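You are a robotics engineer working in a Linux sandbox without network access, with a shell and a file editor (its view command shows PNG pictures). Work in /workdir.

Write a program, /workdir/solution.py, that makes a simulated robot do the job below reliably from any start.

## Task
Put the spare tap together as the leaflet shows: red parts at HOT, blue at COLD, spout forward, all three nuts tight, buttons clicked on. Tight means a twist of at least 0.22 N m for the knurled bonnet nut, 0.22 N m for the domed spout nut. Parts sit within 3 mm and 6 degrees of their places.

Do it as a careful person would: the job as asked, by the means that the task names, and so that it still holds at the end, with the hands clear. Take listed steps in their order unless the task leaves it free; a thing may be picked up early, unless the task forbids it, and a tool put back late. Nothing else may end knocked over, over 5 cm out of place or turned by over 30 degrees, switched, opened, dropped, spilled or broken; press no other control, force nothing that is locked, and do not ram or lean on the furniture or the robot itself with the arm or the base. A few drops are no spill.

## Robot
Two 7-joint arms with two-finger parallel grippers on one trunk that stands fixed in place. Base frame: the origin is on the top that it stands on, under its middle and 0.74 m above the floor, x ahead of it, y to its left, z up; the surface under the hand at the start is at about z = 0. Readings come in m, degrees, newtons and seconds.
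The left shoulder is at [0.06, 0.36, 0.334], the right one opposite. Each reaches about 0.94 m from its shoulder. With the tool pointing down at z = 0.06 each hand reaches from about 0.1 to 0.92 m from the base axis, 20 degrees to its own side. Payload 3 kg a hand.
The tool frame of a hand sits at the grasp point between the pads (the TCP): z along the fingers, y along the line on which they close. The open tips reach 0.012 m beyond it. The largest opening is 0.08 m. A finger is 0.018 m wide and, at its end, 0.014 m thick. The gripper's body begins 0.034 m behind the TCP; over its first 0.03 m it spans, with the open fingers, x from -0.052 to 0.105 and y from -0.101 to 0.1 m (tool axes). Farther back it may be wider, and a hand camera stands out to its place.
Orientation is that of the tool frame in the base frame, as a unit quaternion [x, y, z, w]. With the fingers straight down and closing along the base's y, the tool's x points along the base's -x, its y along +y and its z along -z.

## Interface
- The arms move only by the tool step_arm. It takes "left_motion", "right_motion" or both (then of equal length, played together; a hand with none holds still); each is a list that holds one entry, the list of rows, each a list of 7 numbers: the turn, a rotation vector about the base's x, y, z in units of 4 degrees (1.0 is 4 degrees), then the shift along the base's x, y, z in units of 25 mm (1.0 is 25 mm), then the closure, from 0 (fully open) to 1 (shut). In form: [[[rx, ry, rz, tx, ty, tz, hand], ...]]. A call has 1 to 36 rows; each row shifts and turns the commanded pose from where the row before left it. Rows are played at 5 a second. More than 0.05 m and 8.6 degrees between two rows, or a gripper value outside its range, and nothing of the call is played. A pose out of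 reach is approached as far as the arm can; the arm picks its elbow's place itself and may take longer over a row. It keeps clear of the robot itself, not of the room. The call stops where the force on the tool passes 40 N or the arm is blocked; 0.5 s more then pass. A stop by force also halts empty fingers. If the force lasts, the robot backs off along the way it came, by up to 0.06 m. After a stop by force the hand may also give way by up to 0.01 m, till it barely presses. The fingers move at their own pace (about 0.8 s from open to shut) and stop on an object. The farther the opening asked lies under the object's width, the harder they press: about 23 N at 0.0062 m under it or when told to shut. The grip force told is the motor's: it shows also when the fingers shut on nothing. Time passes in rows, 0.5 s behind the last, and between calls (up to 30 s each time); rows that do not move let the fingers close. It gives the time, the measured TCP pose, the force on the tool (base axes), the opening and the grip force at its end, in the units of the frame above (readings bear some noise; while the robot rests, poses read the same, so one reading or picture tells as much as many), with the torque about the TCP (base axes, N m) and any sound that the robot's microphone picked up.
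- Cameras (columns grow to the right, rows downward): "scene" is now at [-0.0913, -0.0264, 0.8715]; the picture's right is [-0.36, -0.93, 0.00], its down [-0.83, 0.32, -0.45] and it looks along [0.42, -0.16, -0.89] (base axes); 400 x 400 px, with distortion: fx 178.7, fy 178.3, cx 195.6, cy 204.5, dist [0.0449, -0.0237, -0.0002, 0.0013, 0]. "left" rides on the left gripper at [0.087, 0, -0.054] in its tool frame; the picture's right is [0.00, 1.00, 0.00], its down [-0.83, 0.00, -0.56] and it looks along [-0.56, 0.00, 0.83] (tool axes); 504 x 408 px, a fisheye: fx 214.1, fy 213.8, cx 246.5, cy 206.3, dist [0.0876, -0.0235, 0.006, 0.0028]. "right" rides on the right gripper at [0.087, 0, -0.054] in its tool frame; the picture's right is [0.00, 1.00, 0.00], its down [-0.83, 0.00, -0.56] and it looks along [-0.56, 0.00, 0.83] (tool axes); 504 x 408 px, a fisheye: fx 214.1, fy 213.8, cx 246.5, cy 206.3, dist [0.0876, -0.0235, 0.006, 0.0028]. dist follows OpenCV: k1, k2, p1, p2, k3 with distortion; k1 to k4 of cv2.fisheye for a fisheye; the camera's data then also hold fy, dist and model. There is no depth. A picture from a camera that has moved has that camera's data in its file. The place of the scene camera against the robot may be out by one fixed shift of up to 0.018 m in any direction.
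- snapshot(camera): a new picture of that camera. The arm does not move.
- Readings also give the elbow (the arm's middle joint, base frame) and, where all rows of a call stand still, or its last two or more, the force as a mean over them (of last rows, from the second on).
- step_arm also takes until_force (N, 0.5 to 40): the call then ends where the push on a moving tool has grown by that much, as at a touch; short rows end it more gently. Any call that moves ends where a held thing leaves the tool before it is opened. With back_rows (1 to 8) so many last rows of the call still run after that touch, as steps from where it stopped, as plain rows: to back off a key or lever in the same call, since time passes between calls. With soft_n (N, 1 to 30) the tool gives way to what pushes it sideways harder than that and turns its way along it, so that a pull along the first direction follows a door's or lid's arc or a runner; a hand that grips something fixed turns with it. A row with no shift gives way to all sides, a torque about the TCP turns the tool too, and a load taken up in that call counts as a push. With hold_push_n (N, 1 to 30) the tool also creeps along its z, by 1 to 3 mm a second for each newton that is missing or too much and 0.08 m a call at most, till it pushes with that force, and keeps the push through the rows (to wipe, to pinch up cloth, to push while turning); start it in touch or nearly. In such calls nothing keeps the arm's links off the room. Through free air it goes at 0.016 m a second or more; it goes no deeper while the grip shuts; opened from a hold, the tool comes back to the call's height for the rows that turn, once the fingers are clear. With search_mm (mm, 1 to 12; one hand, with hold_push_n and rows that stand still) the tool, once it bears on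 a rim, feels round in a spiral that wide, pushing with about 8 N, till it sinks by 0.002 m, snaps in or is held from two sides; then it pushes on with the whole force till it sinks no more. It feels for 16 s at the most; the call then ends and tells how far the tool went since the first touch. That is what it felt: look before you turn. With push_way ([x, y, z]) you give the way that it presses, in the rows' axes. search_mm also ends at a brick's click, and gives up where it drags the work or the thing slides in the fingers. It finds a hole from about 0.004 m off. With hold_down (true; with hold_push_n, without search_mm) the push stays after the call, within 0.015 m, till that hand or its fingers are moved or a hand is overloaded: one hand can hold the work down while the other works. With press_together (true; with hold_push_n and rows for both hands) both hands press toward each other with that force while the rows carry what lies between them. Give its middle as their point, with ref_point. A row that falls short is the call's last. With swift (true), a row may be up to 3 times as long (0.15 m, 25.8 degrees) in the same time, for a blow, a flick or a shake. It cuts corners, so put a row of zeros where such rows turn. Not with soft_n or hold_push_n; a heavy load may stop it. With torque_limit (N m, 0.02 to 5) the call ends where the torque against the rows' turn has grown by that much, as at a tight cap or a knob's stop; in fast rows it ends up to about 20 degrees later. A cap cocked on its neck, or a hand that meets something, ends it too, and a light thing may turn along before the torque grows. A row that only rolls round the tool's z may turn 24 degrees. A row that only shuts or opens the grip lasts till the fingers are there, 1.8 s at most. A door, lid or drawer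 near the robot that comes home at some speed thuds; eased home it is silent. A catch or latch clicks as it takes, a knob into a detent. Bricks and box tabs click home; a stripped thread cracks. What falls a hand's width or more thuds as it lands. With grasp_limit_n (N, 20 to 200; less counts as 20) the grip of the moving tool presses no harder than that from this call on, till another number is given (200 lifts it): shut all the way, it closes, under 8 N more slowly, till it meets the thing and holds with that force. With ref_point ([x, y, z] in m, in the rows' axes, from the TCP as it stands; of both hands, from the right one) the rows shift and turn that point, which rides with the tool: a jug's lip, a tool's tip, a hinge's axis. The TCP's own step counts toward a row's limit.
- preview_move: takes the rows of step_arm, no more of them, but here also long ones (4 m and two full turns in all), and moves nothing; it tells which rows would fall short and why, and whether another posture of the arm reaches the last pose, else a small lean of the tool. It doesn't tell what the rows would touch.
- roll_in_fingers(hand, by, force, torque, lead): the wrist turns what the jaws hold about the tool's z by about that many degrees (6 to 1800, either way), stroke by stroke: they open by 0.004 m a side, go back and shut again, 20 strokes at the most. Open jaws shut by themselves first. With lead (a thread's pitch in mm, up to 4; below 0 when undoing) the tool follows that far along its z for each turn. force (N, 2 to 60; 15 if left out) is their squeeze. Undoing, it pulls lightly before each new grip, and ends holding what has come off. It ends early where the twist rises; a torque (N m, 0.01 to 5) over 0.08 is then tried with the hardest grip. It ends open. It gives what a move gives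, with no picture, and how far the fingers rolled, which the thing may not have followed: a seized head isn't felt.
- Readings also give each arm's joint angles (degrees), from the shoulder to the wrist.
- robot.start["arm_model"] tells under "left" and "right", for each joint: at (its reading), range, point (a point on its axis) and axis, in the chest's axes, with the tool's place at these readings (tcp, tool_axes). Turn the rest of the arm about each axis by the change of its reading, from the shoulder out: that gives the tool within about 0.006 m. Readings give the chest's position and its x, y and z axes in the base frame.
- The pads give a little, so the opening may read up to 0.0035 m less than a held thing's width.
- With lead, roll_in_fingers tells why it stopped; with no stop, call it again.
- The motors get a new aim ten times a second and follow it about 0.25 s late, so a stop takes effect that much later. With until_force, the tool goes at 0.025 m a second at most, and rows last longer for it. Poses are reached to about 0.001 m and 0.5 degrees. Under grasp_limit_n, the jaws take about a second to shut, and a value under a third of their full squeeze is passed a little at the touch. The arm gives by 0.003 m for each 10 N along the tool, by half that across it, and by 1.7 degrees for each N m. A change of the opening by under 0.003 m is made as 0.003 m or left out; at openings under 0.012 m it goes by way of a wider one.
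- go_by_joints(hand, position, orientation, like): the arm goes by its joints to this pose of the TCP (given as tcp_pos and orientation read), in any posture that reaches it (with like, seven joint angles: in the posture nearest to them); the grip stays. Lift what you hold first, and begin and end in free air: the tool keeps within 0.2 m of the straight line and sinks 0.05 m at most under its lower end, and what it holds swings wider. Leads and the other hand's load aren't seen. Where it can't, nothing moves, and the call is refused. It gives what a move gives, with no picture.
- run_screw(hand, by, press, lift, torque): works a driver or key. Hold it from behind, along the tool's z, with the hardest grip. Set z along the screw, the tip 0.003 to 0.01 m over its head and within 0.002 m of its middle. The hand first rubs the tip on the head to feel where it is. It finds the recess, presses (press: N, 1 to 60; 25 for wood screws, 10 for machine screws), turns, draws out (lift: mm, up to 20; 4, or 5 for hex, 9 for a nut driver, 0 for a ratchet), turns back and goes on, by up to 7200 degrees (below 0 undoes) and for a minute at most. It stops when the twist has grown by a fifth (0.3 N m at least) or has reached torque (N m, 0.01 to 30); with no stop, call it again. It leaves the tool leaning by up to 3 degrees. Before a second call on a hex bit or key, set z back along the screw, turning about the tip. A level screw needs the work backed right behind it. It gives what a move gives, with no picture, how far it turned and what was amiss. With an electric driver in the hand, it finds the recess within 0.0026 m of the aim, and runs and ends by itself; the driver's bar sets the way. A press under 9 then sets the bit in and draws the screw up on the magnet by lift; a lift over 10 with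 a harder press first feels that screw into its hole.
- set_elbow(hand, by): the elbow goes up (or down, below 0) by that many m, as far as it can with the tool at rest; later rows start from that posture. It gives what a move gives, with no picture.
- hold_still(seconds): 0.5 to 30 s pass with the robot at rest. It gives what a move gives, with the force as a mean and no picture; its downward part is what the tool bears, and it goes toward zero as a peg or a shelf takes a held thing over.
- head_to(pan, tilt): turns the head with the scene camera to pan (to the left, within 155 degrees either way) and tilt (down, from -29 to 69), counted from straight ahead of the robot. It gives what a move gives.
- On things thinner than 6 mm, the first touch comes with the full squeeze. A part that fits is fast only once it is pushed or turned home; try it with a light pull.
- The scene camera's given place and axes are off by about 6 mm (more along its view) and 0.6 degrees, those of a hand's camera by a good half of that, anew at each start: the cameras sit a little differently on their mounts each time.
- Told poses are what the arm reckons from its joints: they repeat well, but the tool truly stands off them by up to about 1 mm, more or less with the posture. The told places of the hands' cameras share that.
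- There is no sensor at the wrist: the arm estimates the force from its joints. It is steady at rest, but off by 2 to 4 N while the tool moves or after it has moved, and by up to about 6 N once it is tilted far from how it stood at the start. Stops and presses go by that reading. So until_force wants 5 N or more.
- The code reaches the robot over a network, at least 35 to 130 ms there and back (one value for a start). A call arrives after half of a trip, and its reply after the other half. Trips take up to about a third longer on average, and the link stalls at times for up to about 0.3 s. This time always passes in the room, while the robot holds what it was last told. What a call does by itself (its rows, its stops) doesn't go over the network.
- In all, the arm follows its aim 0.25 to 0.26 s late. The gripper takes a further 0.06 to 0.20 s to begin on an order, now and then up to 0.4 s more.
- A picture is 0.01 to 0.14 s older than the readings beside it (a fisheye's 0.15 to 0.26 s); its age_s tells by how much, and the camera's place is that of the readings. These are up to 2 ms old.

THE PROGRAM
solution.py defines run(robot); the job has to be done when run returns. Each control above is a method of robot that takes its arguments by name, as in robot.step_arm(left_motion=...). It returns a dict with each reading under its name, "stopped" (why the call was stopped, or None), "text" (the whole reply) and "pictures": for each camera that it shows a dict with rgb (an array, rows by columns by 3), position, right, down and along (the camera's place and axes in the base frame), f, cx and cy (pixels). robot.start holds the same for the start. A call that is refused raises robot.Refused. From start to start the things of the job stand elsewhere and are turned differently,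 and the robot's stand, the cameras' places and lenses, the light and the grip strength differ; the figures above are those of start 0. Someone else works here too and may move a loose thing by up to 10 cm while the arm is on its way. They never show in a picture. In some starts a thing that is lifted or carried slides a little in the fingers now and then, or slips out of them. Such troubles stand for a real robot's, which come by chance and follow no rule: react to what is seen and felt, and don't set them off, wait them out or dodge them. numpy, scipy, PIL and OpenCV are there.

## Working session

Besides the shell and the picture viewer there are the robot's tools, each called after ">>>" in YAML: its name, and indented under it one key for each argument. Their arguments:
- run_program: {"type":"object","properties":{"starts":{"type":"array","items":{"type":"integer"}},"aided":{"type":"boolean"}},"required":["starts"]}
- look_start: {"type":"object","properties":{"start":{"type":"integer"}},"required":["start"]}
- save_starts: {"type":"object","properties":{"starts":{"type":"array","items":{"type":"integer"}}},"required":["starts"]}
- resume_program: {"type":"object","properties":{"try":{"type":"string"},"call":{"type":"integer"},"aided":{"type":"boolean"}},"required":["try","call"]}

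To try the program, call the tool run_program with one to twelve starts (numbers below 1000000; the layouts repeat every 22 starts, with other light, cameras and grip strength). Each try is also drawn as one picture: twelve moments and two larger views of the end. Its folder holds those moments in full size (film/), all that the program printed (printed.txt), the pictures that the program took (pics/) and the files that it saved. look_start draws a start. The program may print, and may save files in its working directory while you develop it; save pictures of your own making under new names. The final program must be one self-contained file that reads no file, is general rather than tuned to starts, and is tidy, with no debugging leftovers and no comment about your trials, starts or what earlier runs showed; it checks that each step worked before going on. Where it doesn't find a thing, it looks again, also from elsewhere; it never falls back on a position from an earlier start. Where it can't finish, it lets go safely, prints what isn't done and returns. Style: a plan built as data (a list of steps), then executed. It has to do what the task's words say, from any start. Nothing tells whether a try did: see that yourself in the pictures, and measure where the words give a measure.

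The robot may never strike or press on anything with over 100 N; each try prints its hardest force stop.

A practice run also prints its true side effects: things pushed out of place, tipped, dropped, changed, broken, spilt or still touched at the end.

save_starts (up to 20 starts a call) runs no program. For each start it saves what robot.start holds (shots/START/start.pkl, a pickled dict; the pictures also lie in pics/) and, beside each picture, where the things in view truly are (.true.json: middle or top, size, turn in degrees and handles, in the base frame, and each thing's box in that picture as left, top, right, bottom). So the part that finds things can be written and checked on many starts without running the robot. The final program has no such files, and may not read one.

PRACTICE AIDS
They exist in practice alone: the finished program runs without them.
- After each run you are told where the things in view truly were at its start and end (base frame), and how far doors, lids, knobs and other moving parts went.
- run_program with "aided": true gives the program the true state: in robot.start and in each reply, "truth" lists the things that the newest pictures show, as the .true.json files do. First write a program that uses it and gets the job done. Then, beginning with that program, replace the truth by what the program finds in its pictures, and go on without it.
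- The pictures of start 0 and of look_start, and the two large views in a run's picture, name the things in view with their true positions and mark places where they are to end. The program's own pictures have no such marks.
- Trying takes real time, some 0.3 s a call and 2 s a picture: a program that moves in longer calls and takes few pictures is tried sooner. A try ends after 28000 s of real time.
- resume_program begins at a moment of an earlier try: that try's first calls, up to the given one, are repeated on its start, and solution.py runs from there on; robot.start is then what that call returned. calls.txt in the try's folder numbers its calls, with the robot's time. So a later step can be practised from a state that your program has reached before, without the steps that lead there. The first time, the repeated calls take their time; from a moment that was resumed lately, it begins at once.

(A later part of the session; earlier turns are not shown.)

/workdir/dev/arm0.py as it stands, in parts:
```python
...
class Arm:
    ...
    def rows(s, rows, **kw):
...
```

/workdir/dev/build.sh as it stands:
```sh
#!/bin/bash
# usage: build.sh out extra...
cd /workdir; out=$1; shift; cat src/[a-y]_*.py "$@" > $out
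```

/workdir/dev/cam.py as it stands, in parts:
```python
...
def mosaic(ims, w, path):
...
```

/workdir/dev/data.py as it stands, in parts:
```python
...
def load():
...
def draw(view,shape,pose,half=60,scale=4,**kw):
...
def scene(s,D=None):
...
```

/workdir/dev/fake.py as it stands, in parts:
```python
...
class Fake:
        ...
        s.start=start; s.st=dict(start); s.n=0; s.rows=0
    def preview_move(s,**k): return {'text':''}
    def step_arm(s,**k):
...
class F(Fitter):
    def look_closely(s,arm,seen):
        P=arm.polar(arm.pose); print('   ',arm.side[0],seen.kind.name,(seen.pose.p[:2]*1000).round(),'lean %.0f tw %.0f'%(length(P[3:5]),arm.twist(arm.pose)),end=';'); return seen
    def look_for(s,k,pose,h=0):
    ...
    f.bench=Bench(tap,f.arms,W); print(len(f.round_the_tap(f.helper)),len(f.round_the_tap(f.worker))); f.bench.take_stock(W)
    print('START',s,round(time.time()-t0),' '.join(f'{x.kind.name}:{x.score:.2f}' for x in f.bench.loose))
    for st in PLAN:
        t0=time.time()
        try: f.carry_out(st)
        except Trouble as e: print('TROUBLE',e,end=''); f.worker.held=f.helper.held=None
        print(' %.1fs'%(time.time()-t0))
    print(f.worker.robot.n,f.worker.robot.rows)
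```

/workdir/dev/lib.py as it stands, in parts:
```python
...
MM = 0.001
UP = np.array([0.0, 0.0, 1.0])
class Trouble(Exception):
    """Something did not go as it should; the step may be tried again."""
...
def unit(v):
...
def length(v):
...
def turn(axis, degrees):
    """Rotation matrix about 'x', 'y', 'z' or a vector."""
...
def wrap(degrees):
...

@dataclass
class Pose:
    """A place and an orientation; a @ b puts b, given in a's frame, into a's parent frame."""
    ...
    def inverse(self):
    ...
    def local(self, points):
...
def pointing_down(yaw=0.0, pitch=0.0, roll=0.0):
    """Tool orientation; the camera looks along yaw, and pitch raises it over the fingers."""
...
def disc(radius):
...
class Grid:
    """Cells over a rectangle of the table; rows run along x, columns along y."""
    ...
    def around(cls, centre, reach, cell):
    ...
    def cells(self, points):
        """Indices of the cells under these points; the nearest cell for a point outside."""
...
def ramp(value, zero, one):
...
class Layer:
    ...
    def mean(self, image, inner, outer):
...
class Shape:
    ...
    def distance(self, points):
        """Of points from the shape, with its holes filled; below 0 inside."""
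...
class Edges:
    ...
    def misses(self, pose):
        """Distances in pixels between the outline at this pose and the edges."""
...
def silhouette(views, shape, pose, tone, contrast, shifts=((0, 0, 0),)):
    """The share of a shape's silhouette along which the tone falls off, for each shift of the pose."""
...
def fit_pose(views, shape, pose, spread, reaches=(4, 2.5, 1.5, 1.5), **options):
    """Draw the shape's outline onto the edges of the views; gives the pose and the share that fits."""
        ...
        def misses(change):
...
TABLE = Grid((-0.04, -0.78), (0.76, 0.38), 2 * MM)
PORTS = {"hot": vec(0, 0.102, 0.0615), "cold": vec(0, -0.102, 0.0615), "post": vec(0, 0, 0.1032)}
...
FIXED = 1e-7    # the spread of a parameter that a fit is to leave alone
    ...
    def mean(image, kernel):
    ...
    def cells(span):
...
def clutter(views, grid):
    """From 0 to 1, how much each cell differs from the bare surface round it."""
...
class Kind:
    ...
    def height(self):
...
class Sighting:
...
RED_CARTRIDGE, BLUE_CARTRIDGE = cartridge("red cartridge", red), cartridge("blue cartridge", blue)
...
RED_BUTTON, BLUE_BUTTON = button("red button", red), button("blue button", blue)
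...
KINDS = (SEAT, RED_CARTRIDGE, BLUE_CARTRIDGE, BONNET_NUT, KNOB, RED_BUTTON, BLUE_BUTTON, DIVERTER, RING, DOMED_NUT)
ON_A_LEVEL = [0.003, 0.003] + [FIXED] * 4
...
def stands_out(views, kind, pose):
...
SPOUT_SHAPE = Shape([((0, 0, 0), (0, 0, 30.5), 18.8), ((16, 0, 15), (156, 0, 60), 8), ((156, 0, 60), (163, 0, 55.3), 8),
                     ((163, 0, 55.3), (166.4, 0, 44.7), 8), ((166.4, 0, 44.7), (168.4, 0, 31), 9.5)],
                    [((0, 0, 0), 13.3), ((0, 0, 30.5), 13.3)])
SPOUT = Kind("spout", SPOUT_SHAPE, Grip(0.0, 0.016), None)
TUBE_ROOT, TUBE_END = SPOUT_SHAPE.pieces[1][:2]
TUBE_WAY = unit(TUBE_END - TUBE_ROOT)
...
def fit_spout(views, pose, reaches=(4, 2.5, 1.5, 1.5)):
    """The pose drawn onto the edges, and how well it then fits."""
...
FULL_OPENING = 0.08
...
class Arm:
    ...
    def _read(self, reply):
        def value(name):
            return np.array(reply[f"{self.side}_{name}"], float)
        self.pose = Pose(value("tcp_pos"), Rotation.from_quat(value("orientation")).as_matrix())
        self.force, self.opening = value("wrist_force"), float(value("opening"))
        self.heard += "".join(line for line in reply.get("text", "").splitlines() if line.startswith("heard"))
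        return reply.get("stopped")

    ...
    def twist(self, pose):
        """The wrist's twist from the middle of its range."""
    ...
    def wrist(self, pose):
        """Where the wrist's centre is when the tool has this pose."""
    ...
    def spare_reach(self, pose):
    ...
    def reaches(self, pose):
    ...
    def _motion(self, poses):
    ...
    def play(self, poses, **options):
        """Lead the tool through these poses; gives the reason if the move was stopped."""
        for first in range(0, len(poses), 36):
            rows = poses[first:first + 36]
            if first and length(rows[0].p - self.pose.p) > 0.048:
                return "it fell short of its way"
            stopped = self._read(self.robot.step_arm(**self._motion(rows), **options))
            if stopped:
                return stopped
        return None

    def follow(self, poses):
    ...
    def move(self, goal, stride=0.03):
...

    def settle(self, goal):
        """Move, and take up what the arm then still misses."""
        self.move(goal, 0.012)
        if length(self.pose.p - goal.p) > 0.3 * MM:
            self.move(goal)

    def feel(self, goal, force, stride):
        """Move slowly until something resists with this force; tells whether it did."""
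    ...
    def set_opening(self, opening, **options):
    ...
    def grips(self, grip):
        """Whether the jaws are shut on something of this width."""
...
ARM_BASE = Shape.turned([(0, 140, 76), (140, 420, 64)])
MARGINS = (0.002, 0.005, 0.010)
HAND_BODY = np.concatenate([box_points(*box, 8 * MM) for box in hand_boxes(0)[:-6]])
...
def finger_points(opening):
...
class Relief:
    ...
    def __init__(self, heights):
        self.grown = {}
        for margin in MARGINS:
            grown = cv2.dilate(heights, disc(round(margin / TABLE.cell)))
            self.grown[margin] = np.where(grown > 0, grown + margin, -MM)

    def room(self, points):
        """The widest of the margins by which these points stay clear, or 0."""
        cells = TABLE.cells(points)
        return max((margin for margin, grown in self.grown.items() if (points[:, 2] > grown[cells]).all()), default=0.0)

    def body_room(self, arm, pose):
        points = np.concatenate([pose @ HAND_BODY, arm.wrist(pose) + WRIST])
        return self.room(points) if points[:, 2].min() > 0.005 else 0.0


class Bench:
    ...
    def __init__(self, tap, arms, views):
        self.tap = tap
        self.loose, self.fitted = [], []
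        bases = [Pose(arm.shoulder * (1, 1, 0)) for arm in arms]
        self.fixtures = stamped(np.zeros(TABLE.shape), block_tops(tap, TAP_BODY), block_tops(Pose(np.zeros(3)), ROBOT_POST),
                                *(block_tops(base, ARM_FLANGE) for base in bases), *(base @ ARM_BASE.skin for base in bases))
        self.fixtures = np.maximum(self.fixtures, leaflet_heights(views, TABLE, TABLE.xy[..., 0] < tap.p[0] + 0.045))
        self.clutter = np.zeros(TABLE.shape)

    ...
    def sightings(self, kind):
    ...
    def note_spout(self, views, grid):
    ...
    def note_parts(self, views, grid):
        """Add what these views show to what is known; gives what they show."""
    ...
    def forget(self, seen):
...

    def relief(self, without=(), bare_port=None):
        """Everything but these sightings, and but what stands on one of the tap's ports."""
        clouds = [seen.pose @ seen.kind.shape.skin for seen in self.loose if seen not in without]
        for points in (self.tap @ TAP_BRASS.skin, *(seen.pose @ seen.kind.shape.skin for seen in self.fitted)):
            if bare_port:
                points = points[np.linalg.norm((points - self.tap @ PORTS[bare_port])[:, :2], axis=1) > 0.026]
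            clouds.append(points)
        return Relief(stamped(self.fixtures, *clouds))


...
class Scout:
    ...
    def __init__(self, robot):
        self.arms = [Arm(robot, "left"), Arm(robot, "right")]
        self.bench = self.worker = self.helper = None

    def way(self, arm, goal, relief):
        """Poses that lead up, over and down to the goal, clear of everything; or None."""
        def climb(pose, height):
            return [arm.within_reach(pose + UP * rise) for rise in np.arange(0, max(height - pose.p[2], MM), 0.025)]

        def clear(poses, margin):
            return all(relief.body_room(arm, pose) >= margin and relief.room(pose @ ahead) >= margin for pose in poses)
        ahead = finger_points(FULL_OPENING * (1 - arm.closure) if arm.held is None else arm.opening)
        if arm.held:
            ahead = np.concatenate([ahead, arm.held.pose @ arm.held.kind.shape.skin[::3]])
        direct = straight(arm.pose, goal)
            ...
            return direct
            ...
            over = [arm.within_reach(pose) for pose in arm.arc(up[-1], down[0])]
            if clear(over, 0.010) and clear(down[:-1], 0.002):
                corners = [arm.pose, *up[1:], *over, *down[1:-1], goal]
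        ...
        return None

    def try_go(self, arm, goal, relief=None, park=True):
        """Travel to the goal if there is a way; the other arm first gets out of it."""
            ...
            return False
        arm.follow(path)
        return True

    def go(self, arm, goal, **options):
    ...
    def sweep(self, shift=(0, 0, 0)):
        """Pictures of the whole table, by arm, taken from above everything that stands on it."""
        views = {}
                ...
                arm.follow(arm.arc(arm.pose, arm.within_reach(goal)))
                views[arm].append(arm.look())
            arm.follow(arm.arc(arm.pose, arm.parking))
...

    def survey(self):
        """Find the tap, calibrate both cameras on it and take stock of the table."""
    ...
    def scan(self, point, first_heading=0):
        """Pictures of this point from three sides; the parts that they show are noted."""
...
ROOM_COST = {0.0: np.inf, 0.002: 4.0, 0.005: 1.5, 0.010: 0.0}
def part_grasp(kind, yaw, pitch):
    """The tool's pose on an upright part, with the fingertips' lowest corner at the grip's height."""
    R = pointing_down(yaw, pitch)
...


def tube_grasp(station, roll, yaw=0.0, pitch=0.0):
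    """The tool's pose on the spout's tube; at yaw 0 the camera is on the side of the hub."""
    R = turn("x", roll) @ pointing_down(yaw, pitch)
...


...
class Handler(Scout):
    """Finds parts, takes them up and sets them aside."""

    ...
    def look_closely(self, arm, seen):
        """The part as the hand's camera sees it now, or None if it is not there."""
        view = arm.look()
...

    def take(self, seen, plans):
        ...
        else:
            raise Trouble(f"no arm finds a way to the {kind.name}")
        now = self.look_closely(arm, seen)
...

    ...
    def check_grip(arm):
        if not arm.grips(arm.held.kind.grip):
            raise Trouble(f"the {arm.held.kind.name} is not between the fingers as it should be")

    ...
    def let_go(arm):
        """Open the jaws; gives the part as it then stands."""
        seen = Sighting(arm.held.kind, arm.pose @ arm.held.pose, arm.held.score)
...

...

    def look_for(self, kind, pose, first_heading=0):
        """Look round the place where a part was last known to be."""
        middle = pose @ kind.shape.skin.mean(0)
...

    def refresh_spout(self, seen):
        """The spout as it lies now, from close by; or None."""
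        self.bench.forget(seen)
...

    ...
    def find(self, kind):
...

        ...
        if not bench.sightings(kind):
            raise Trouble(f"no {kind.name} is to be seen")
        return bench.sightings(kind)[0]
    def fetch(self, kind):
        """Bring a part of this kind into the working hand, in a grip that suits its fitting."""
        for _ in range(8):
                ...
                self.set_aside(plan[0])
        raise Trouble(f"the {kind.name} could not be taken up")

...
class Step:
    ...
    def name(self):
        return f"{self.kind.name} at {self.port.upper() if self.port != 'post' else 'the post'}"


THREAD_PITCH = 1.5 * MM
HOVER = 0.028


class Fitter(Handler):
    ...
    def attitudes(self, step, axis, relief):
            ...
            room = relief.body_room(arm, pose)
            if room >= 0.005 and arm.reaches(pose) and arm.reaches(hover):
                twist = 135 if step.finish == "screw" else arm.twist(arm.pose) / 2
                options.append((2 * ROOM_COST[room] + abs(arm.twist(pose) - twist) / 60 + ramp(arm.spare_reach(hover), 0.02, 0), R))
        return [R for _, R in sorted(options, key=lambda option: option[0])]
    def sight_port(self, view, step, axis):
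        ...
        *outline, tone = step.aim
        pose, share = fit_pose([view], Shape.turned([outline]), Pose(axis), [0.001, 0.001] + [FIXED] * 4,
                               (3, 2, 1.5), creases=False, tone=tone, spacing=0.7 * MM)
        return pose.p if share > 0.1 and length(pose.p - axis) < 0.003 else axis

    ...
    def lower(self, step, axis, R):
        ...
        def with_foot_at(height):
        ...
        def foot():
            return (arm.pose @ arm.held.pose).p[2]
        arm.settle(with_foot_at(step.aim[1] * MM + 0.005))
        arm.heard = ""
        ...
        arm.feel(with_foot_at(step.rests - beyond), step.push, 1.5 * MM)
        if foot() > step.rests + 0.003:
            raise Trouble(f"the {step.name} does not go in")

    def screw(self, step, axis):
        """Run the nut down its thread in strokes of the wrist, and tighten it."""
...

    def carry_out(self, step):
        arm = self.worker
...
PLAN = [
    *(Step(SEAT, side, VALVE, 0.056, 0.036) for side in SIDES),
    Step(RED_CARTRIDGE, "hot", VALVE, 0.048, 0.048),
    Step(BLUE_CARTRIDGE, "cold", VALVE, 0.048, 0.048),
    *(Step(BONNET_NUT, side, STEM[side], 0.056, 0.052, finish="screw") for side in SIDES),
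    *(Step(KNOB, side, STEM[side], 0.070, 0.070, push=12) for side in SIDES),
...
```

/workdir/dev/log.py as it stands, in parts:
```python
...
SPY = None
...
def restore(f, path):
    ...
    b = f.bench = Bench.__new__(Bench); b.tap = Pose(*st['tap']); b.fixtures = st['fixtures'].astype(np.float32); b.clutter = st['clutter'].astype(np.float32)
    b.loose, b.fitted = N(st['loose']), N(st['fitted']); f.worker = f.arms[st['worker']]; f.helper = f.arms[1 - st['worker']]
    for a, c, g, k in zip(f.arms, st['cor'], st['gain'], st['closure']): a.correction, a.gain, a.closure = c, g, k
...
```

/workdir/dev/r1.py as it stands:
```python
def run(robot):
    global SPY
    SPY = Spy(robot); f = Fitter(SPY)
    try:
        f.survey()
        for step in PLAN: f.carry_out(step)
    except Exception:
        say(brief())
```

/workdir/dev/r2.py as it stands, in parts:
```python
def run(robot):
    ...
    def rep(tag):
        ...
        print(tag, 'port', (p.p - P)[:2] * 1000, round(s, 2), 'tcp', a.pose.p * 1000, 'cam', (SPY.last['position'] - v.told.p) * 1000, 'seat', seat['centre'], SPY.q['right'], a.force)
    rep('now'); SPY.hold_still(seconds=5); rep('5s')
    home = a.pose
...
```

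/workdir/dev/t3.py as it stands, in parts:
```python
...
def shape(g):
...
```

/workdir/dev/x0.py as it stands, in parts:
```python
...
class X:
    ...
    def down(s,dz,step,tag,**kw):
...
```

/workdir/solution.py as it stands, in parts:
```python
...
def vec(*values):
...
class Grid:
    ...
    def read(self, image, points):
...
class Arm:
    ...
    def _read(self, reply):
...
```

```bash
cd /workdir
cat > /tmp/a.py <<'E'
import sys; sys.path.insert(0,'/workdir/dev')
from data import *
KEY = dict(zip(KINDS, ['rubber valve seat', 'red cart', 'blue cart', 'bonnet', 'acrylic knob', 'red index', 'blue index', 'diverter', 'bearing ring', 'domed']))
D=load(); ims={k:[] for k in KINDS}
for s in D:
    V,tap,T,C=scene(s,D)
    for v in V:
        if v.tag!='close': continue
        k=[k for k in KINDS if KEY[k] in v.name][0]
        P=Pose(np.array(v.centre)*(1,1,0)); d=length(v.pose.p-P.p)
        half=int((max(k.radius*1.25,k.height*.55))*214/d*1.25)+3
        im=draw(v,k.shape,P,half=half,scale=8,spacing=2.5*MM)
        ims[k].append((d,cv2.resize(im,(300,300),interpolation=cv2.INTER_AREA)))
print({k.name:(len(v),round(min([d for d,_ in v],default=0),3)) for k,v in ims.items()})
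out=[]
for k in KINDS:
    if k in (BLUE_CARTRIDGE,BLUE_BUTTON): continue
    L=sorted(ims[k],key=lambda t:t[0]); out+=[im for _,im in L[:2]]
cam.mosaic(out,4,'/tmp/a.png')
E
python /tmp/a.py
```

```text
Traceback (most recent call last):
  File "/tmp/a.py", line 9, in <module>
    k=[k for k in KINDS if KEY[k] in v.name][0]
      ~~~~~~~~~~~~~~~~~~~~~~~~~~~~~~~~~~~~~~^^^
IndexError: list index out of range
```

View /tmp/a.png

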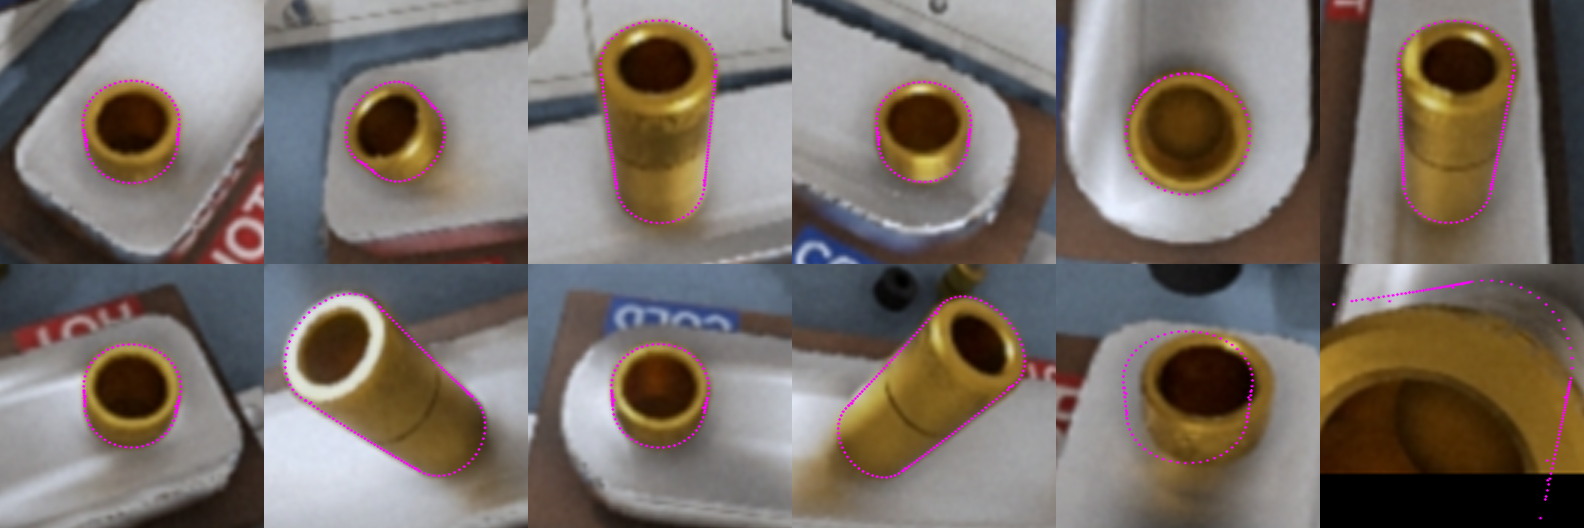

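```bash
cd /workdir; python - <<'E'
s=open('dev/r2.py').read()
s=s[:s.index("    rep('now')")]+'''
    a._read(SPY.set_elbow(hand='right', by=0.3)); a._read(SPY.set_elbow(hand='right', by=0.3)); print(SPY.q['right'], SPY.t)
    a._read(SPY.set_elbow(hand='right', by=0.3)); print(SPY.q['right'], SPY.t)
    def step(d, n=1, still=0, **k):
        a._read(SPY.step_arm(right_motion=[[[0, 0, 0, *(vec(*d) / 25 / n), 1.0]] * n + [[0.0] * 6 + [1.0]] * still], **k))
    p0 = a.pose.p; c = np.zeros(3)
    def go(d, n=1, still=0, **k):
        c[:] += d; step(d, n, still, **k); return ((a.pose.p - p0) * 1000 - c).round(1).tolist()
    for d in ((.2, 0, 0), (-.2, 0, 0), (0, .2, 0), (0, -.2, 0)):
        print(d, [go(d) for _ in range(5)])
    print('still', [go((0, 0, 0), 3) for _ in range(2)])
    for n, k in ((2, {}), (7, {}), (14, {}), (14, dict(until_force=8))):
        print('z', n, k, [go((0, 0, s * 20), n, 1, **k) for s in (1, -1, 1, -1)])
    print('rest', [go((0, 0, 0), 3) for _ in range(2)])
    print('down', [go((0, 0, -2), 2) for _ in range(6)])
'''
open('dev/r2.py','w').write(s)
E
dev/build.sh solution.py dev/log.py dev/r2.py; python - <<'E'
import pickle
s=pickle.load(open('/workdir/shots/0/start.pkl','rb')); print(s['arm_model']['right'])
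E
```

```text
{'at': [-5.32, -27.37, 0.79, 149.98, 0.39, 57.36, -4.85], 'range': [[-164.0, 164.0], [-99.0, 99.0], [-164.0, 164.0], [6.0, 174.0], [-164.0, 164.0], [-33.0, 179.0], [-209.0, 119.0]], 'point': [[0.06, -0.36, 0.0], [0.06, -0.36, 0.0], [-0.0846, -0.3465, 0.2807], [-0.0116, -0.3522, 0.3186], [0.355, -0.3827, 0.1811], [0.355, -0.3827, 0.1811], [0.4428, -0.3902, 0.0741]], 'axis': [[0.0, 0.0, 1.0], [0.0927, 0.9957, 0.0], [-0.4577, 0.0426, 0.8881], [0.0806, 0.9967, -0.0063], [0.8393, -0.0713, -0.539], [0.0843, 0.9964, -0.0005], [0.0004, -0.0005, -1.0]], 'slides': [False, False, False, False, False, False, False], 'tcp': [0.4428, -0.3902, -0.0259], 'tool_axes': [[-1.0, -0.0002, -0.0004], [-0.0002, 1.0, -0.0005], [0.0004, -0.0005, -1.0]]}
```

>>> resume_program:
  try: "022_start7"
  call: 164

```text
start 7: the program ran to its end; ended at 322 s after 49 calls; force stops 0; side effects: faucet seat hot is still touched; picture: runs/024_start7/film.png
truly, at the start (base frame, m): rubber valve seat middle [0.283, 0.109, 0.006], turned 93.0 degrees; red cartridge middle [0.11, -0.142, 0.03], turned 47.0 degrees; acrylic knob middle [0.321, 0.18, 0.016], turned 14.0 degrees; rubber valve seat middle [0.347, -0.151, 0.006], turned 78.0 degrees; blue cartridge middle [0.215, 0.059, 0.03], turned -149.0 degrees; acrylic knob middle [0.322, 0.055, 0.016], turned 109.0 degrees; spray diverter middle [0.34, -0.118, 0.017], turned 91.0 degrees; nylon bearing ring middle [0.244, -0.206, 0.004], turned 109.0 degrees; nylon bearing ring middle [0.312, -0.224, 0.004], turned 94.0 degrees; swivel spout middle [0.253, -0.364, 0.03], turned 48.0 degrees; knurled bonnet nut middle [0.144, 0.095, 0.008], turned -17.0 degrees; red index button middle [0.303, -0.311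, 0.005], turned -55.0 degrees; knurled bonnet nut middle [0.447, 0.031, 0.008], turned -125.0 degrees; blue index button middle [0.359, -0.379, 0.005], turned -126.0 degrees; domed spout nut middle [0.458, 0.115, 0.013], turned 27.0 degrees; tap leaflet middle [0.609, -0.153, 0.133], turned -93.0 degrees
truly, at the end (base frame, m): rubber valve seat middle [0.44, -0.1, 0.085], turned 32.0 degrees; red cartridge middle [0.11, -0.142, 0.03], turned 47.0 degrees; acrylic knob middle [0.321, 0.18, 0.016], turned 14.0 degrees; rubber valve seat middle [0.347, -0.151, 0.006], turned 78.0 degrees; blue cartridge middle [0.215, 0.059, 0.03], turned -149.0 degrees; acrylic knob middle [0.322, 0.055, 0.016], turned 109.0 degrees; spray diverter middle [0.34, -0.118, 0.017], turned 91.0 degrees; nylon bearing ring middle [0.244, -0.206, 0.004], turned 109.0 degrees; nylon bearing ring middle [0.312, -0.224, 0.004], turned 94.0 degrees; swivel spout middle [0.253, -0.364, 0.03], turned 48.0 degrees; knurled bonnet nut middle [0.144, 0.095, 0.008], turned -17.0 degrees; knurled bonnet nut middle [0.447, 0.031, 0.008], turned -125.0 degrees; domed spout nut middle [0.458, 0.115, 0.013], turned 27.0 degrees; tap leaflet middle [0.609, -0.153, 0.133], turned -93.0 degrees; cartridge holder middle [0.25, -0.07, 0.007], turned -90.0 degrees; motor rotor middle [0.31, 0.757, 0.046], turned -90.0 degrees
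[  5.5  11.9  27.2 144.9 -13.4  25.  -56. ] 254.3
[  5.4  11.9  27.3 144.8 -13.4  25.  -56. ] 255.1
(0.2, 0, 0) [[-0.2, 0.0, 0.0], [-0.4, 0.0, 0.0], [-0.6, 0.0, 0.0], [-0.8, 0.0, 0.0], [0.1, -0.4, -0.1]]
(-0.2, 0, 0) [[0.2, -0.4, -0.1], [-0.7, -0.2, 0.0], [-0.4, -0.2, 0.0], [-0.2, -0.2, 0.0], [-0.0, -0.2, 0.0]]
(0, 0.2, 0) [[-0.0, -0.4, 0.0], [-0.0, -0.6, 0.0], [-0.0, -0.8, 0.0], [-0.4, -0.2, 0.0], [-0.4, -0.4, 0.1]]
(0, -0.2, 0) [[-0.4, -0.2, 0.0], [-0.4, 0.0, 0.0], [-0.4, 0.2, 0.0], [-0.4, 0.4, 0.0], [-0.7, -0.2, -0.3]]
still [[-0.7, -0.2, -0.3], [-0.7, -0.2, -0.3]]
z 2 {} [[-0.6, -0.0, -0.3], [-0.4, -0.0, 0.0], [-0.4, -0.0, -0.3], [-0.5, -0.1, -0.3]]
z 7 {} [[-0.6, -0.2, 0.3], [-0.7, -0.3, -0.6], [-0.6, -0.1, 0.4], [-0.8, -0.2, -0.1]]
z 14 {} [[-0.3, -0.0, -0.4], [-0.0, -0.0, -0.6], [-0.5, -0.5, -0.3], [-0.2, -0.2, 0.1]]
z 14 {'until_force': 8} [[-0.8, -0.3, -0.4], [-0.5, 0.1, 0.1], [-0.1, -0.0, -0.7], [-0.3, -0.0, -0.4]]
rest [[-0.3, -0.1, -0.4], [-0.3, -0.1, -0.4]]
down [[-0.4, -0.1, -0.0], [-0.5, -0.1, -0.4], [-0.3, -0.2, 0.2], [-0.2, -0.2, 0.0], [-0.1, -0.3, 0.3], [-0.0, -0.5, -0.1]]
```

```bash
cd /workdir; grep -rh "commanded pose" runs/*/printed.txt runs/*/*.log 2>/dev/null | awk '{print length($0) "\t" $0}' | sort -rn | head -2 | cut -c1-900; python - <<'E'
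import pickle,glob,numpy as np
for f in sorted(glob.glob('/workdir/runs/*/data.pkl'))[:3]:
    d=pickle.load(open(f,'rb')); print([(t['name'],t['centre'],t['size'],t['yaw'],t['tilt']) for t in d['truth'] if 'leaf' in t['name'] or 'rest' in t['name'] or 'holder' in t['name']])
E
```

```text
272	194 313 lower r 10 rz-0 dz-14.3 c1.00 {'until_force': 6.0} [439.9 -97.9  79.8] F [ 0.2 -2.5 -0.7] Tz-0.03 op14.4 gf18 ["stopped in row 6 (right hand): the force on the tool changed by as much as was asked; the commanded pose now lies on the row's line, as far along as t"]
272	168 256 lower r 10 rz-0 dz-14.4 c1.00 {'until_force': 6.0} [439.4 -97.7  78.4] F [ 2.1 -1.9 -1.7] Tz-0.01 op14.6 gf17 ["stopped in row 8 (right hand): the force on the tool changed by as much as was asked; the commanded pose now lies on the row's line, as far along as t"]
[('tap leaflet', [0.613, -0.174, 0.133], [0.42, 0.193, 0.265], -89.0, 0), ('spout rest', [0.334, -0.389, 0.023], [0.072, 0.226, 0.046], -81.0, 0), ('pump leaflet', [0.629, -0.728, 0.133], [0.42, 0.193, 0.265], -90.0, 0), ('cartridge holder', [0.25, -0.02, 0.007], [0.16, 0.04, 0.013], -90.0, 0)]
[('tap leaflet', [0.626, -0.21, 0.133], [0.42, 0.193, 0.265], -89.0, 0), ('spout rest', [0.382, -0.442, 0.023], [0.072, 0.226, 0.046], -94.0, 0), ('cartridge holder', [0.25, -0.07, 0.007], [0.16, 0.04, 0.013], -90.0, 0)]
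[('tap leaflet', [0.632, -0.236, 0.133], [0.42, 0.193, 0.265], -89.0, 0), ('spout rest', [0.347, -0.446, 0.023], [0.072, 0.226, 0.046], -89.0, 0), ('cartridge holder', [0.25, -0.07, 0.007], [0.16, 0.04, 0.013], -90.0, 0), ('can opener leaflet', [0.629, 0.39, 0.133], [0.42, 0.193, 0.265], -90.0, 0)]
```

```bash
cd /workdir; python - <<'E'
import re
def sub(path, a, b, n=1):
    s=open(path).read(); assert a in s, (path, a); open(path,'w').write(s.replace(a,b) if n==0 else s.replace(a,b,n))
# ---- arm
sub('src/g_arm.py','''        self.force, self.opening = value("wrist_force"), float(value("opening"))
''','''        self.force, self.opening, self.elbow = value("wrist_force"), float(value("opening")), value("elbow")
''')
sub('src/g_arm.py','''            stopped = self._read(self.robot.step_arm(**self._motion(rows), **options))
            if stopped:
                return stopped
        return None
''','''            start, aim = self.pose, rows[-1]
            stopped = self._read(self.robot.step_arm(**self._motion(rows), **options))
            if stopped:
                way = unit(aim.p - start.p)
                aim = Pose(start.p + way * ((self.pose.p - start.p) @ way), aim.R)
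            # Where the readings agree with the commanded pose, that pose is the steadier of the two.
            if length(self.pose.p - aim.p) < 1.3 * MM and angle_apart(self.pose.R, aim.R) < 0.6:
                self.pose = aim
            if stopped:
                return stopped
        return None
''')
sub('src/g_arm.py','''    def settle(self, goal):
        """Move, and take up what the arm then still misses."""
        self.move(goal, 0.012)
        if length(self.pose.p - goal.p) > 0.3 * MM:
            self.move(goal)

''','''    def raise_elbow(self):
        """With the elbow swung out the tool stands well off its told place, so the elbow is kept up."""
        across = unit(np.cross(UP, self.wrist(self.pose) - self.shoulder))
        for _ in range(2):
            if abs((self.elbow - self.shoulder) @ across) > 0.04:
                self._read(self.robot.set_elbow(hand=self.side, by=0.3))

''')
sub('src/a_head.py','''@dataclass
class Pose:''','''def angle_apart(one, other):
    """Between two orientations."""
    return float(np.degrees(Rotation.from_matrix(one @ other.T).magnitude()))


@dataclass
class Pose:''')
# ---- bench
sub('src/h_bench.py','MARGINS = (0.002, 0.005, 0.010)','MARGINS = (0.0, 0.002, 0.005, 0.010)\nBLOCKED = -1.0')
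sub('src/h_bench.py','''        self.grown = {}
        for margin in MARGINS:
''','''        heights = cv2.morphologyEx(heights, cv2.MORPH_CLOSE, disc(1))
        self.grown = {}
        for margin in MARGINS:
''')
sub('src/h_bench.py','stay clear, or 0."""','stay clear, or BLOCKED."""')
sub('src/h_bench.py','.all()), default=0.0)','.all()), default=BLOCKED)')
sub('src/h_bench.py','> 0.005 else 0.0','> 0.005 else BLOCKED')
sub('src/h_bench.py','''    def relief(self, without=(), bare_port=None):
        """Everything but these sightings, and but what stands on one of the tap's ports."""
''','''    def relief(self, without=(), bare_port=None, coming=()):
        """Everything that is there or coming, but for some sightings and for what stands on one port."""
''')
sub('src/h_bench.py','for seen in self.fitted)):','for seen in (*self.fitted, *coming))):')
# ---- scout
sub('src/i_scout.py','clear(down[:-1], 0.002)','clear(down[:-1], 0.0)')
sub('src/i_scout.py','''        arm.follow(path)
        return True''','''        arm.follow(path)
        arm.raise_elbow()
        return True''')
sub('src/i_scout.py','''                views[arm].append(arm.look())''','''                arm.raise_elbow()
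                views[arm].append(arm.look())''')
sub('src/i_scout.py','self.bench = self.worker = self.helper = None','self.bench = self.worker = self.helper = None\n        self.assembled = []     # the parts as they are to end')
E
cat > src/j_handle.py <<'E'
# ---------------------------------------------------------------- taking up and setting down

TUBE = Pose(TUBE_ROOT, turn("y", -np.degrees(np.arcsin(TUBE_WAY[2]))))     # x along the tube, z over it
PLAY, TIGHT_PLAY = 0.010, 0.004     # of the open jaws round a part
LIFT = 0.04                         # from a grasp to the pose from which the hand looks and comes down
FINGER_COST = {BLOCKED: np.inf, 0.0: 9.0, 0.002: 4.0, 0.005: 1.5, 0.010: 0.0}
BODY_COST = {BLOCKED: np.inf, 0.0: 16.0, 0.002: 9.0, 0.005: 2.5, 0.010: 0.0}
AWKWARD = 12.0                      # a cost from which a better way is worth a search


@dataclass
class Approach:
    """A way to take up a part: the tool's pose in the part's frame, and whether that grip suits the fitting."""
    cost: float
    arm: Arm
    grasp: Pose
    play: float
    suits: bool


def part_grasp(kind, yaw, pitch, aside=0.0):
    """The tool's pose on an upright part, with the fingertips' lowest corner at the grip's height."""
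    R = pointing_down(yaw, pitch)
    aside = np.clip(aside - pitch / 4 * MM, -5 * MM, 5 * MM)
    rise = max((aside - corner) * R[2, 0] for corner in (-0.009, 0.009))
    return Pose(UP * (kind.grip.height + rise) - R @ vec(aside, 0, 0.012), R)


def tube_grasp(station, roll, yaw=0.0, pitch=0.0):
    """The tool's pose on the spout's tube; at yaw 0 the camera is on the side of the hub."""
    R = turn("x", roll) @ pointing_down(yaw, pitch)
    return TUBE @ Pose(vec(station, 0, 0) - R @ vec(0, 0, 0.003), R)


def roll_round_tube(grasp):
    behind = -TUBE.R.T @ grasp.R[:, 2]
    return float(np.degrees(np.arctan2(-behind[1], behind[2])))


def part_grasps(seen, tight):
    """Ways to grip a small part, each as (cost, grasp, whether it suits the fitting)."""
    grip = seen.kind.grip
    for yaw, pitch, aside in itertools.product(range(0, 360, 5 if tight else 10), (-15, -7, 0, 10, 20, 30, 40, 50),
                                               (-4, 0, 4) if tight else (0,)):
        suits = abs(pitch) <= grip.lean and (aside == 0 or grip.lean > 0)
        yield abs(pitch) / 12 + abs(aside) / 4, part_grasp(seen.kind, yaw, pitch, aside * MM), suits


def spout_grasps(seen, tight):
    """The same for the spout, which is gripped by its tube."""
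    level = roll_round_tube(Pose(np.zeros(3), seen.pose.R.T @ pointing_down()))
    stations = np.arange(0.03, 0.125, 0.01) if tight else (0.04, 0.055, 0.07, 0.09)
    for station, lean, yaw, pitch in itertools.product(stations, range(-30, 31, 10), (0, 180), range(-15, 50, 15)):
        grasp, roll = tube_grasp(station, level + lean, yaw, pitch), abs(wrap(level + lean))
        if SPOUT_SHAPE.distance(grasp @ HAND_BODY[::3]).min() > 0.004:
            yield abs(station - 0.05) / 0.02 + abs(pitch - 5) / 15 + min(roll, 60) / 15 + abs(lean) / 30, grasp, yaw == 0


class Handler(Scout):
    """Finds parts, takes them up and sets them aside."""

    def rate(self, seen, relief, tight):
        """The approaches to a part that an arm reaches and that have room."""
        play = TIGHT_PLAY if tight else PLAY
        fingers = finger_points(seen.kind.grip.width + play)
        for cost, grasp, suits in (spout_grasps if seen.kind is SPOUT else part_grasps)(seen, tight):
            pose = seen.pose @ grasp
            tips = pose @ fingers
            cost += FINGER_COST[relief.room(tips)] + 3 * tight
            if cost == np.inf:
                continue
            low = tips[tips[:, 2] < 0.022]
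            low = low[seen.kind.shape.distance(seen.pose.local(low)) > 0.009]
            cost += 5 * self.bench.clutter[TABLE.cells(low)].sum() / (len(low) + 30)
            cost += 8 * sum(length(pose.p - snag.p) < 0.015 and angle_apart(pose.R, snag.R) < 25 for snag in self.bench.snags)
            for arm, other in ((self.worker, self.helper), (self.helper, self.worker)):
                if arm.reaches(pose) and arm.reaches(pose + UP * LIFT) and length((pose.p - other.shoulder)[:2]) > 0.24:
                    fits = suits and arm is self.worker
                    total = (cost + BODY_COST[relief.body_room(arm, pose)] + abs(arm.twist(pose)) / 150
                             + ramp(arm.spare_reach(pose + UP * LIFT), 0.015, 0) + 6 * (not fits) + 2 * (arm is self.helper))
                    if total < np.inf:
                        yield Approach(total, arm, grasp, play, fits)

    def approaches(self, seen, without=(), coming=()):
        """The ways to take up a part, the best first."""
        relief = self.bench.relief(without=[seen, *without], coming=coming)
        found = list(self.rate(seen, relief, tight=False))
        if all(approach.cost > AWKWARD for approach in found):
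            found += self.rate(seen, relief, tight=True)
        return sorted(found, key=lambda approach: approach.cost)

    def look_closely(self, arm, seen):
        """The part as the hand's camera sees it now, or None if it is not there."""
        view = arm.look()
        if seen.kind is SPOUT:
            now = fit_spout([view], seen.pose, (3, 2))
            there = now.score > 0.15 and length(now.pose @ TUBE_END - seen.pose @ TUBE_END) < 0.006
            return seen if there else None
        now = sight_again([view], seen)
        return now if now.score > 0.4 else None

    def take(self, seen, approaches):
        """Take up a part by the first approach that has a way to it; gives that, or None if the part has gone."""
        bench, kind, relief = self.bench, seen.kind, self.bench.relief(without=[seen])
        for approach in approaches[:4] + approaches[4::len(approaches) // 16 + 1]:
            arm, grasp = approach.arm, approach.grasp
            arm.closure = 1 - (kind.grip.width + PLAY) / FULL_OPENING
            if self.try_go(arm, seen.pose @ grasp + UP * LIFT, relief):
                break
        else:
            raise Trouble(f"no arm finds a way to the {kind.name}")
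        now = self.look_closely(arm, seen)
        if now is None:
            bench.forget(seen)
            self.look_for(kind, seen.pose)
            return None
        seen.pose = now.pose
        goal = seen.pose @ grasp
        arm.closure = 1 - (kind.grip.width + approach.play) / FULL_OPENING
        arm.move(goal + UP * LIFT)
        if arm.feel(goal, 8, 4 * MM) and arm.pose.p[2] > goal.p[2] + 0.002:
            bench.snags.append(goal)
            raise Trouble(f"the hand met something over the {kind.name}")
        bench.forget(seen)
        self.close_on(arm, Sighting(kind, arm.pose.inverse() @ seen.pose, 1.0))
        arm.move(arm.pose + UP * LIFT, 0.012)
        self.check_grip(arm)
        return approach

    def close_on(self, arm, held):
        arm.play([arm.pose])
        arm.set_opening(0, grasp_limit_n=held.kind.grip.squeeze)
        arm.play([arm.pose] * 2)
        arm.held = held
        self.check_grip(arm)

    @staticmethod
    def check_grip(arm):
        if not arm.grips(arm.held.kind.grip):
            raise Trouble(f"the {arm.held.kind.name} is not between the fingers as it should be")

    @staticmethod
    def let_go(arm):
        """Open the jaws; gives the part as it then stands."""
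        seen = Sighting(arm.held.kind, arm.pose @ arm.held.pose, arm.held.score)
        arm.set_opening(seen.kind.grip.width + PLAY)
        arm.held = None
        return seen

    def bare_spots(self, arm):
        """Poses for what the hand holds, on bare spots that the working arm reaches well; the best first."""
        bench, held = self.bench, arm.held
        heights = bench.relief(coming=self.assembled).grown[0.0]
        to_any, to_tall = (ndimage.distance_transform_edt(~taken) * TABLE.cell
                           for taken in ((heights > 0) | (bench.clutter > 0.5), heights > 0.04))
        bare = np.minimum(to_any, to_tall / 2)
        spots = [xy for xy in TABLE.xy[::8, ::8].reshape(-1, 2) if 0.32 < length(xy - self.worker.shoulder[:2]) < 0.65
                 and 0.12 < xy[0] < bench.tap.p[0] + 0.03 and -0.62 < xy[1] < 0.22]
        attitude, skin = (arm.pose @ held.pose).R, held.kind.shape.skin[::5]
        options = []
        for yaw in range(0, 360, 30):
            R = turn("z", yaw) @ attitude
            points = skin @ R.T
            for xy in spots:
                part = Pose(vec(*(xy - points[:, :2].mean(0)), -points[:, 2].min()), R)
                gap = min(bare[TABLE.cells(part.p + points)].min(), 0.04)
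                if gap > 0.008:
                    options.append((length(xy - arm.pose.p[:2]) / 30 + abs(wrap(yaw)) / 1e5 - gap, part))
        return [part for _, part in sorted(options, key=lambda option: option[0])]

    def set_aside(self, arm):
        """Set what the hand holds down on a bare spot."""
        relief = self.bench.relief()
        poses = (part @ arm.held.pose.inverse() for part in self.bare_spots(arm))
        poses = (pose for pose in poses
                 if arm.reaches(pose) and arm.reaches(pose + UP * LIFT) and relief.body_room(arm, pose) >= 0.005)
        for pose in itertools.islice(poses, 0, 120, 4):
            if self.try_go(arm, pose + UP * LIFT, relief):
                break
        else:
            raise Trouble(f"there is no bare spot for the {arm.held.kind.name}")
        if not arm.feel(pose + UP * 0.006, 6, 4 * MM):
            arm.feel(pose + UP * -0.002, 6, 1.2 * MM)
        seen = self.let_go(arm)
        if seen.kind is not SPOUT:
            seen.pose = Pose(seen.pose.p * (1, 1, 0))
        self.bench.loose.append(seen)
        arm.move(arm.pose + UP * LIFT)

    def look_for(self, kind, pose, first_heading=0):
        """Look round the place where a part was last known to be."""
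        middle = pose @ kind.shape.skin.mean(0)
        views = self.scan(middle, first_heading)
        if kind is SPOUT:
            self.bench.note_spout(views, Grid.around(middle, 0.2, TABLE.cell))

    def refresh_spout(self, seen):
        """The spout as it lies now, from close by; or None."""
        self.bench.forget(seen)
        self.look_for(SPOUT, seen.pose)
        return next(iter(self.bench.sightings(SPOUT)), None)

    def move_aside(self, seen):
        """Take a part to a bare spot; tells whether that was done."""
        seen = self.refresh_spout(seen) if seen.kind is SPOUT else seen
        approaches = seen and self.approaches(seen)
        approach = approaches and self.take(seen, approaches)
        if approach:
            self.bench.clutter[TABLE.cells(seen.pose @ seen.kind.shape.skin)] = 1
            self.set_aside(approach.arm)
        return bool(approach)

    def find(self, kind):
        """The sightings of this kind; where there is none, the hands look again and from elsewhere."""
        bench = self.bench

        def under_the_spout():
            for spout in bench.sightings(SPOUT):
                if self.move_aside(spout):
                    self.scan(spout.pose @ SPOUT.shape.skin.mean(0), 60)

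        def round_the_tap():
            for side in (1, -1):
                self.scan(bench.tap @ vec(0, 0.1 * side, 0), 30 * side)

        def everywhere():
            views = [view for pictures in self.sweep((-0.04, 0.05, 0.02)).values() for view in pictures]
            if kind is SPOUT:
                bench.note_spout(views, TABLE)
            bench.note_parts(views, TABLE)
        for search in (round_the_tap, under_the_spout, everywhere):
            if not bench.sightings(kind):
                search()
        if not bench.sightings(kind):
            raise Trouble(f"no {kind.name} is to be seen")
        return bench.sightings(kind)

    def make_room(self, seen):
        """Move aside the neighbour that keeps the hand from this part."""
        def gap(other):
            return other.kind.shape.distance(other.pose.local(seen.pose.p))
        neighbours = sorted((other for other in self.bench.loose if other is not seen and gap(other) < 0.12), key=gap)
        for count in range(1, len(neighbours) + 1):
            if self.approaches(seen, without=neighbours[:count]):
                self.move_aside(neighbours[count - 1])
                return
        raise Trouble(f"the hand has no room at the {seen.kind.name}")

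    def fetch(self, kind):
        """Bring a part of this kind into the working hand, in a grip that suits its fitting."""
        for _ in range(8):
            seen = self.find(kind)[0]
            seen = self.refresh_spout(seen) if kind is SPOUT else seen
            if seen is None:
                continue
            approaches = self.approaches(seen)
            if not approaches:
                self.make_room(seen)
                continue
            approach = self.take(seen, approaches)
            if approach and approach.suits:
                return
            if approach:
                self.set_aside(approach.arm)
        raise Trouble(f"the {kind.name} could not be taken up")


E
python - <<'E'
def sub(path, a, b, n=1):
    s=open(path).read(); assert a in s, (path, a); open(path,'w').write(s.replace(a,b) if n==0 else s.replace(a,b,n))
sub('/workdir/src/h_bench.py','self.loose, self.fitted = [], []','self.loose, self.fitted = [], []\n        self.snags = []     # poses that a hand was kept from reaching')
sub('/workdir/dev/log.py',"b.loose, b.fitted =","b.snags = []; f.assembled = [s.placed(b.tap) for s in PLAN]; b.loose, b.fitted =")
s=open('/workdir/src/d_parts.py').read()
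s+='''

def level_shifts(reach, step=0.6 * MM):
    steps = np.arange(-reach, reach + step / 2, step)
    return np.array([(x, y, 0) for x in steps for y in steps if np.hypot(x, y) <= reach])


def sight_again(views, seen, reach=0.006):
    """A part's exact place, near where it was seen."""
    kind, look = seen.kind, seen.kind.look
    shifts = level_shifts(reach)
    pose = seen.pose + shifts[silhouette(views, look.face, seen.pose, look.tone, look.contrast, shifts).argmax()]
    pose, _ = fit_pose(views, kind.shape, pose, ON_A_LEVEL, (2, 1.5, 1.5))
    return Sighting(kind, pose, stands_out(views, kind, pose))


'''
open('/workdir/src/d_parts.py','w').write(s)
p='/workdir/src/k_fit.py'
sub(p,'''else 'the post'}"
''','''else 'the post'}"

    def placed(self, tap):
        """The part as it is to end."""
        pose = tap @ Pose(PORTS[self.port] * (1, 1, 0) + UP * self.home, turn("z", 180))
        return Sighting(self.kind, pose, 1.0)
''')
sub(p,'2 * ROOM_COST[room]','BODY_COST[room]')
sub(p,'if room >= 0.005 and','if room >= 0.002 and')
sub(p,'[0.001, 0.001] + [FIXED] * 4,\n                               (3, 2, 1.5)','[0.002, 0.002] + [FIXED] * 4,\n                               (5, 3, 2, 1.5)')
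sub(p,'length(pose.p - axis) < 0.003','length(pose.p - axis) < 0.005')
sub(p,'arm.settle(with_foot_at(step.aim[1] * MM + 0.005))','arm.move(with_foot_at(step.aim[1] * MM + 0.005), 0.012)')
sub(p,'''        if foot() > step.rests + 0.003:
''','''        if foot() > step.rests + 0.003:
            arm.play([arm.pose] * 2, hold_push_n=max(step.push, 8), search_mm=4, push_way=[0, 0, -1])
        if foot() > step.rests + 0.003:
''')
sub(p,'''    def carry_out(self, step):''','''    def clear_the_way(self, plan):
        """Move aside the parts that the hand could hardly take up once the steps before theirs are done."""
        self.assembled = [step.placed(self.bench.tap) for step in plan]
        for kind in KINDS:
            turns = [index for index, step in enumerate(plan) if step.kind is kind]
            for seen in self.bench.sightings(kind)[:len(turns)]:
                later = self.approaches(seen, coming=self.assembled[:turns[-1]])
                if not later or later[0].cost > AWKWARD:
                    now = self.approaches(seen)
                    if now and (not later or now[0].cost < later[0].cost - 4):
                        self.move_aside(seen)

    def carry_out(self, step):''')
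p='/workdir/dev/fake.py'
sub(p,"    def preview_move","    def set_elbow(s,**k): return dict(s.st,text='')\n    def preview_move")
sub(p,"    for st in PLAN:","    t0=time.time(); f.clear_the_way(PLAN); print('cleared %.0fs'%(time.time()-t0))\n    for st in PLAN:")
sub(p,"print(' %.1fs'%(time.time()-t0))","print(' %.0fs'%(time.time()-t0),end='|')")
sub(p,"print('   ',arm.side[0],seen.kind.name,(seen.pose.p[:2]*1000).round(),'lean %.0f tw %.0f'%(length(P[3:5]),arm.twist(arm.pose)),end=';')","print(arm.side[0],seen.kind.name.split()[-1],*(seen.pose.p[:2]*1000).round().astype(int),'L%.0f c%.0f'%(length(P[3:5]),s.cost),end=';')")
sub(p,"    def look_for","    def take(s,seen,A): s.cost=A[0].cost; return super().take(seen,A)\n    def look_for")
sub(p,"' '.join(f'{x.kind.name}:{x.score:.2f}' for x in f.bench.loose))",")")
sub(p,"except Trouble as e:","except (Trouble,AttributeError) as e:")
sub('/workdir/dev/r1.py','f.survey()','f.survey(); f.clear_the_way(PLAN)')
E
dev/build.sh dev/lib.py; cd dev; (OMP_NUM_THREADS=1 timeout 560 python fake.py 1 3 4 7 > /tmp/f1.txt 2>&1 &) ; OMP_NUM_THREADS=1 timeout 560 python fake.py 8 10 13 17 > /tmp/f2.txt 2>&1; sleep 10; cat /tmp/f1.txt /tmp/f2.txt
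```

```text
Traceback (most recent call last):
  File "/workdir/dev/fake.py", line 36, in <module>
    V,tap,T,C=scene(s,D); f=F(Fake(pickle.load(open(f'shots/{s}/start.pkl','rb')))); f.helper,f.worker=f.arms; t0=time.time()
                                               ~~~~^^^^^^^^^^^^^^^^^^^^^^^^^^^^^
FileNotFoundError: [Errno 2] No such file or directory: 'shots/1/start.pkl'
Traceback (most recent call last):
  File "/workdir/dev/fake.py", line 36, in <module>
    V,tap,T,C=scene(s,D); f=F(Fake(pickle.load(open(f'shots/{s}/start.pkl','rb')))); f.helper,f.worker=f.arms; t0=time.time()
                                               ~~~~^^^^^^^^^^^^^^^^^^^^^^^^^^^^^
FileNotFoundError: [Errno 2] No such file or directory: 'shots/8/start.pkl'
```

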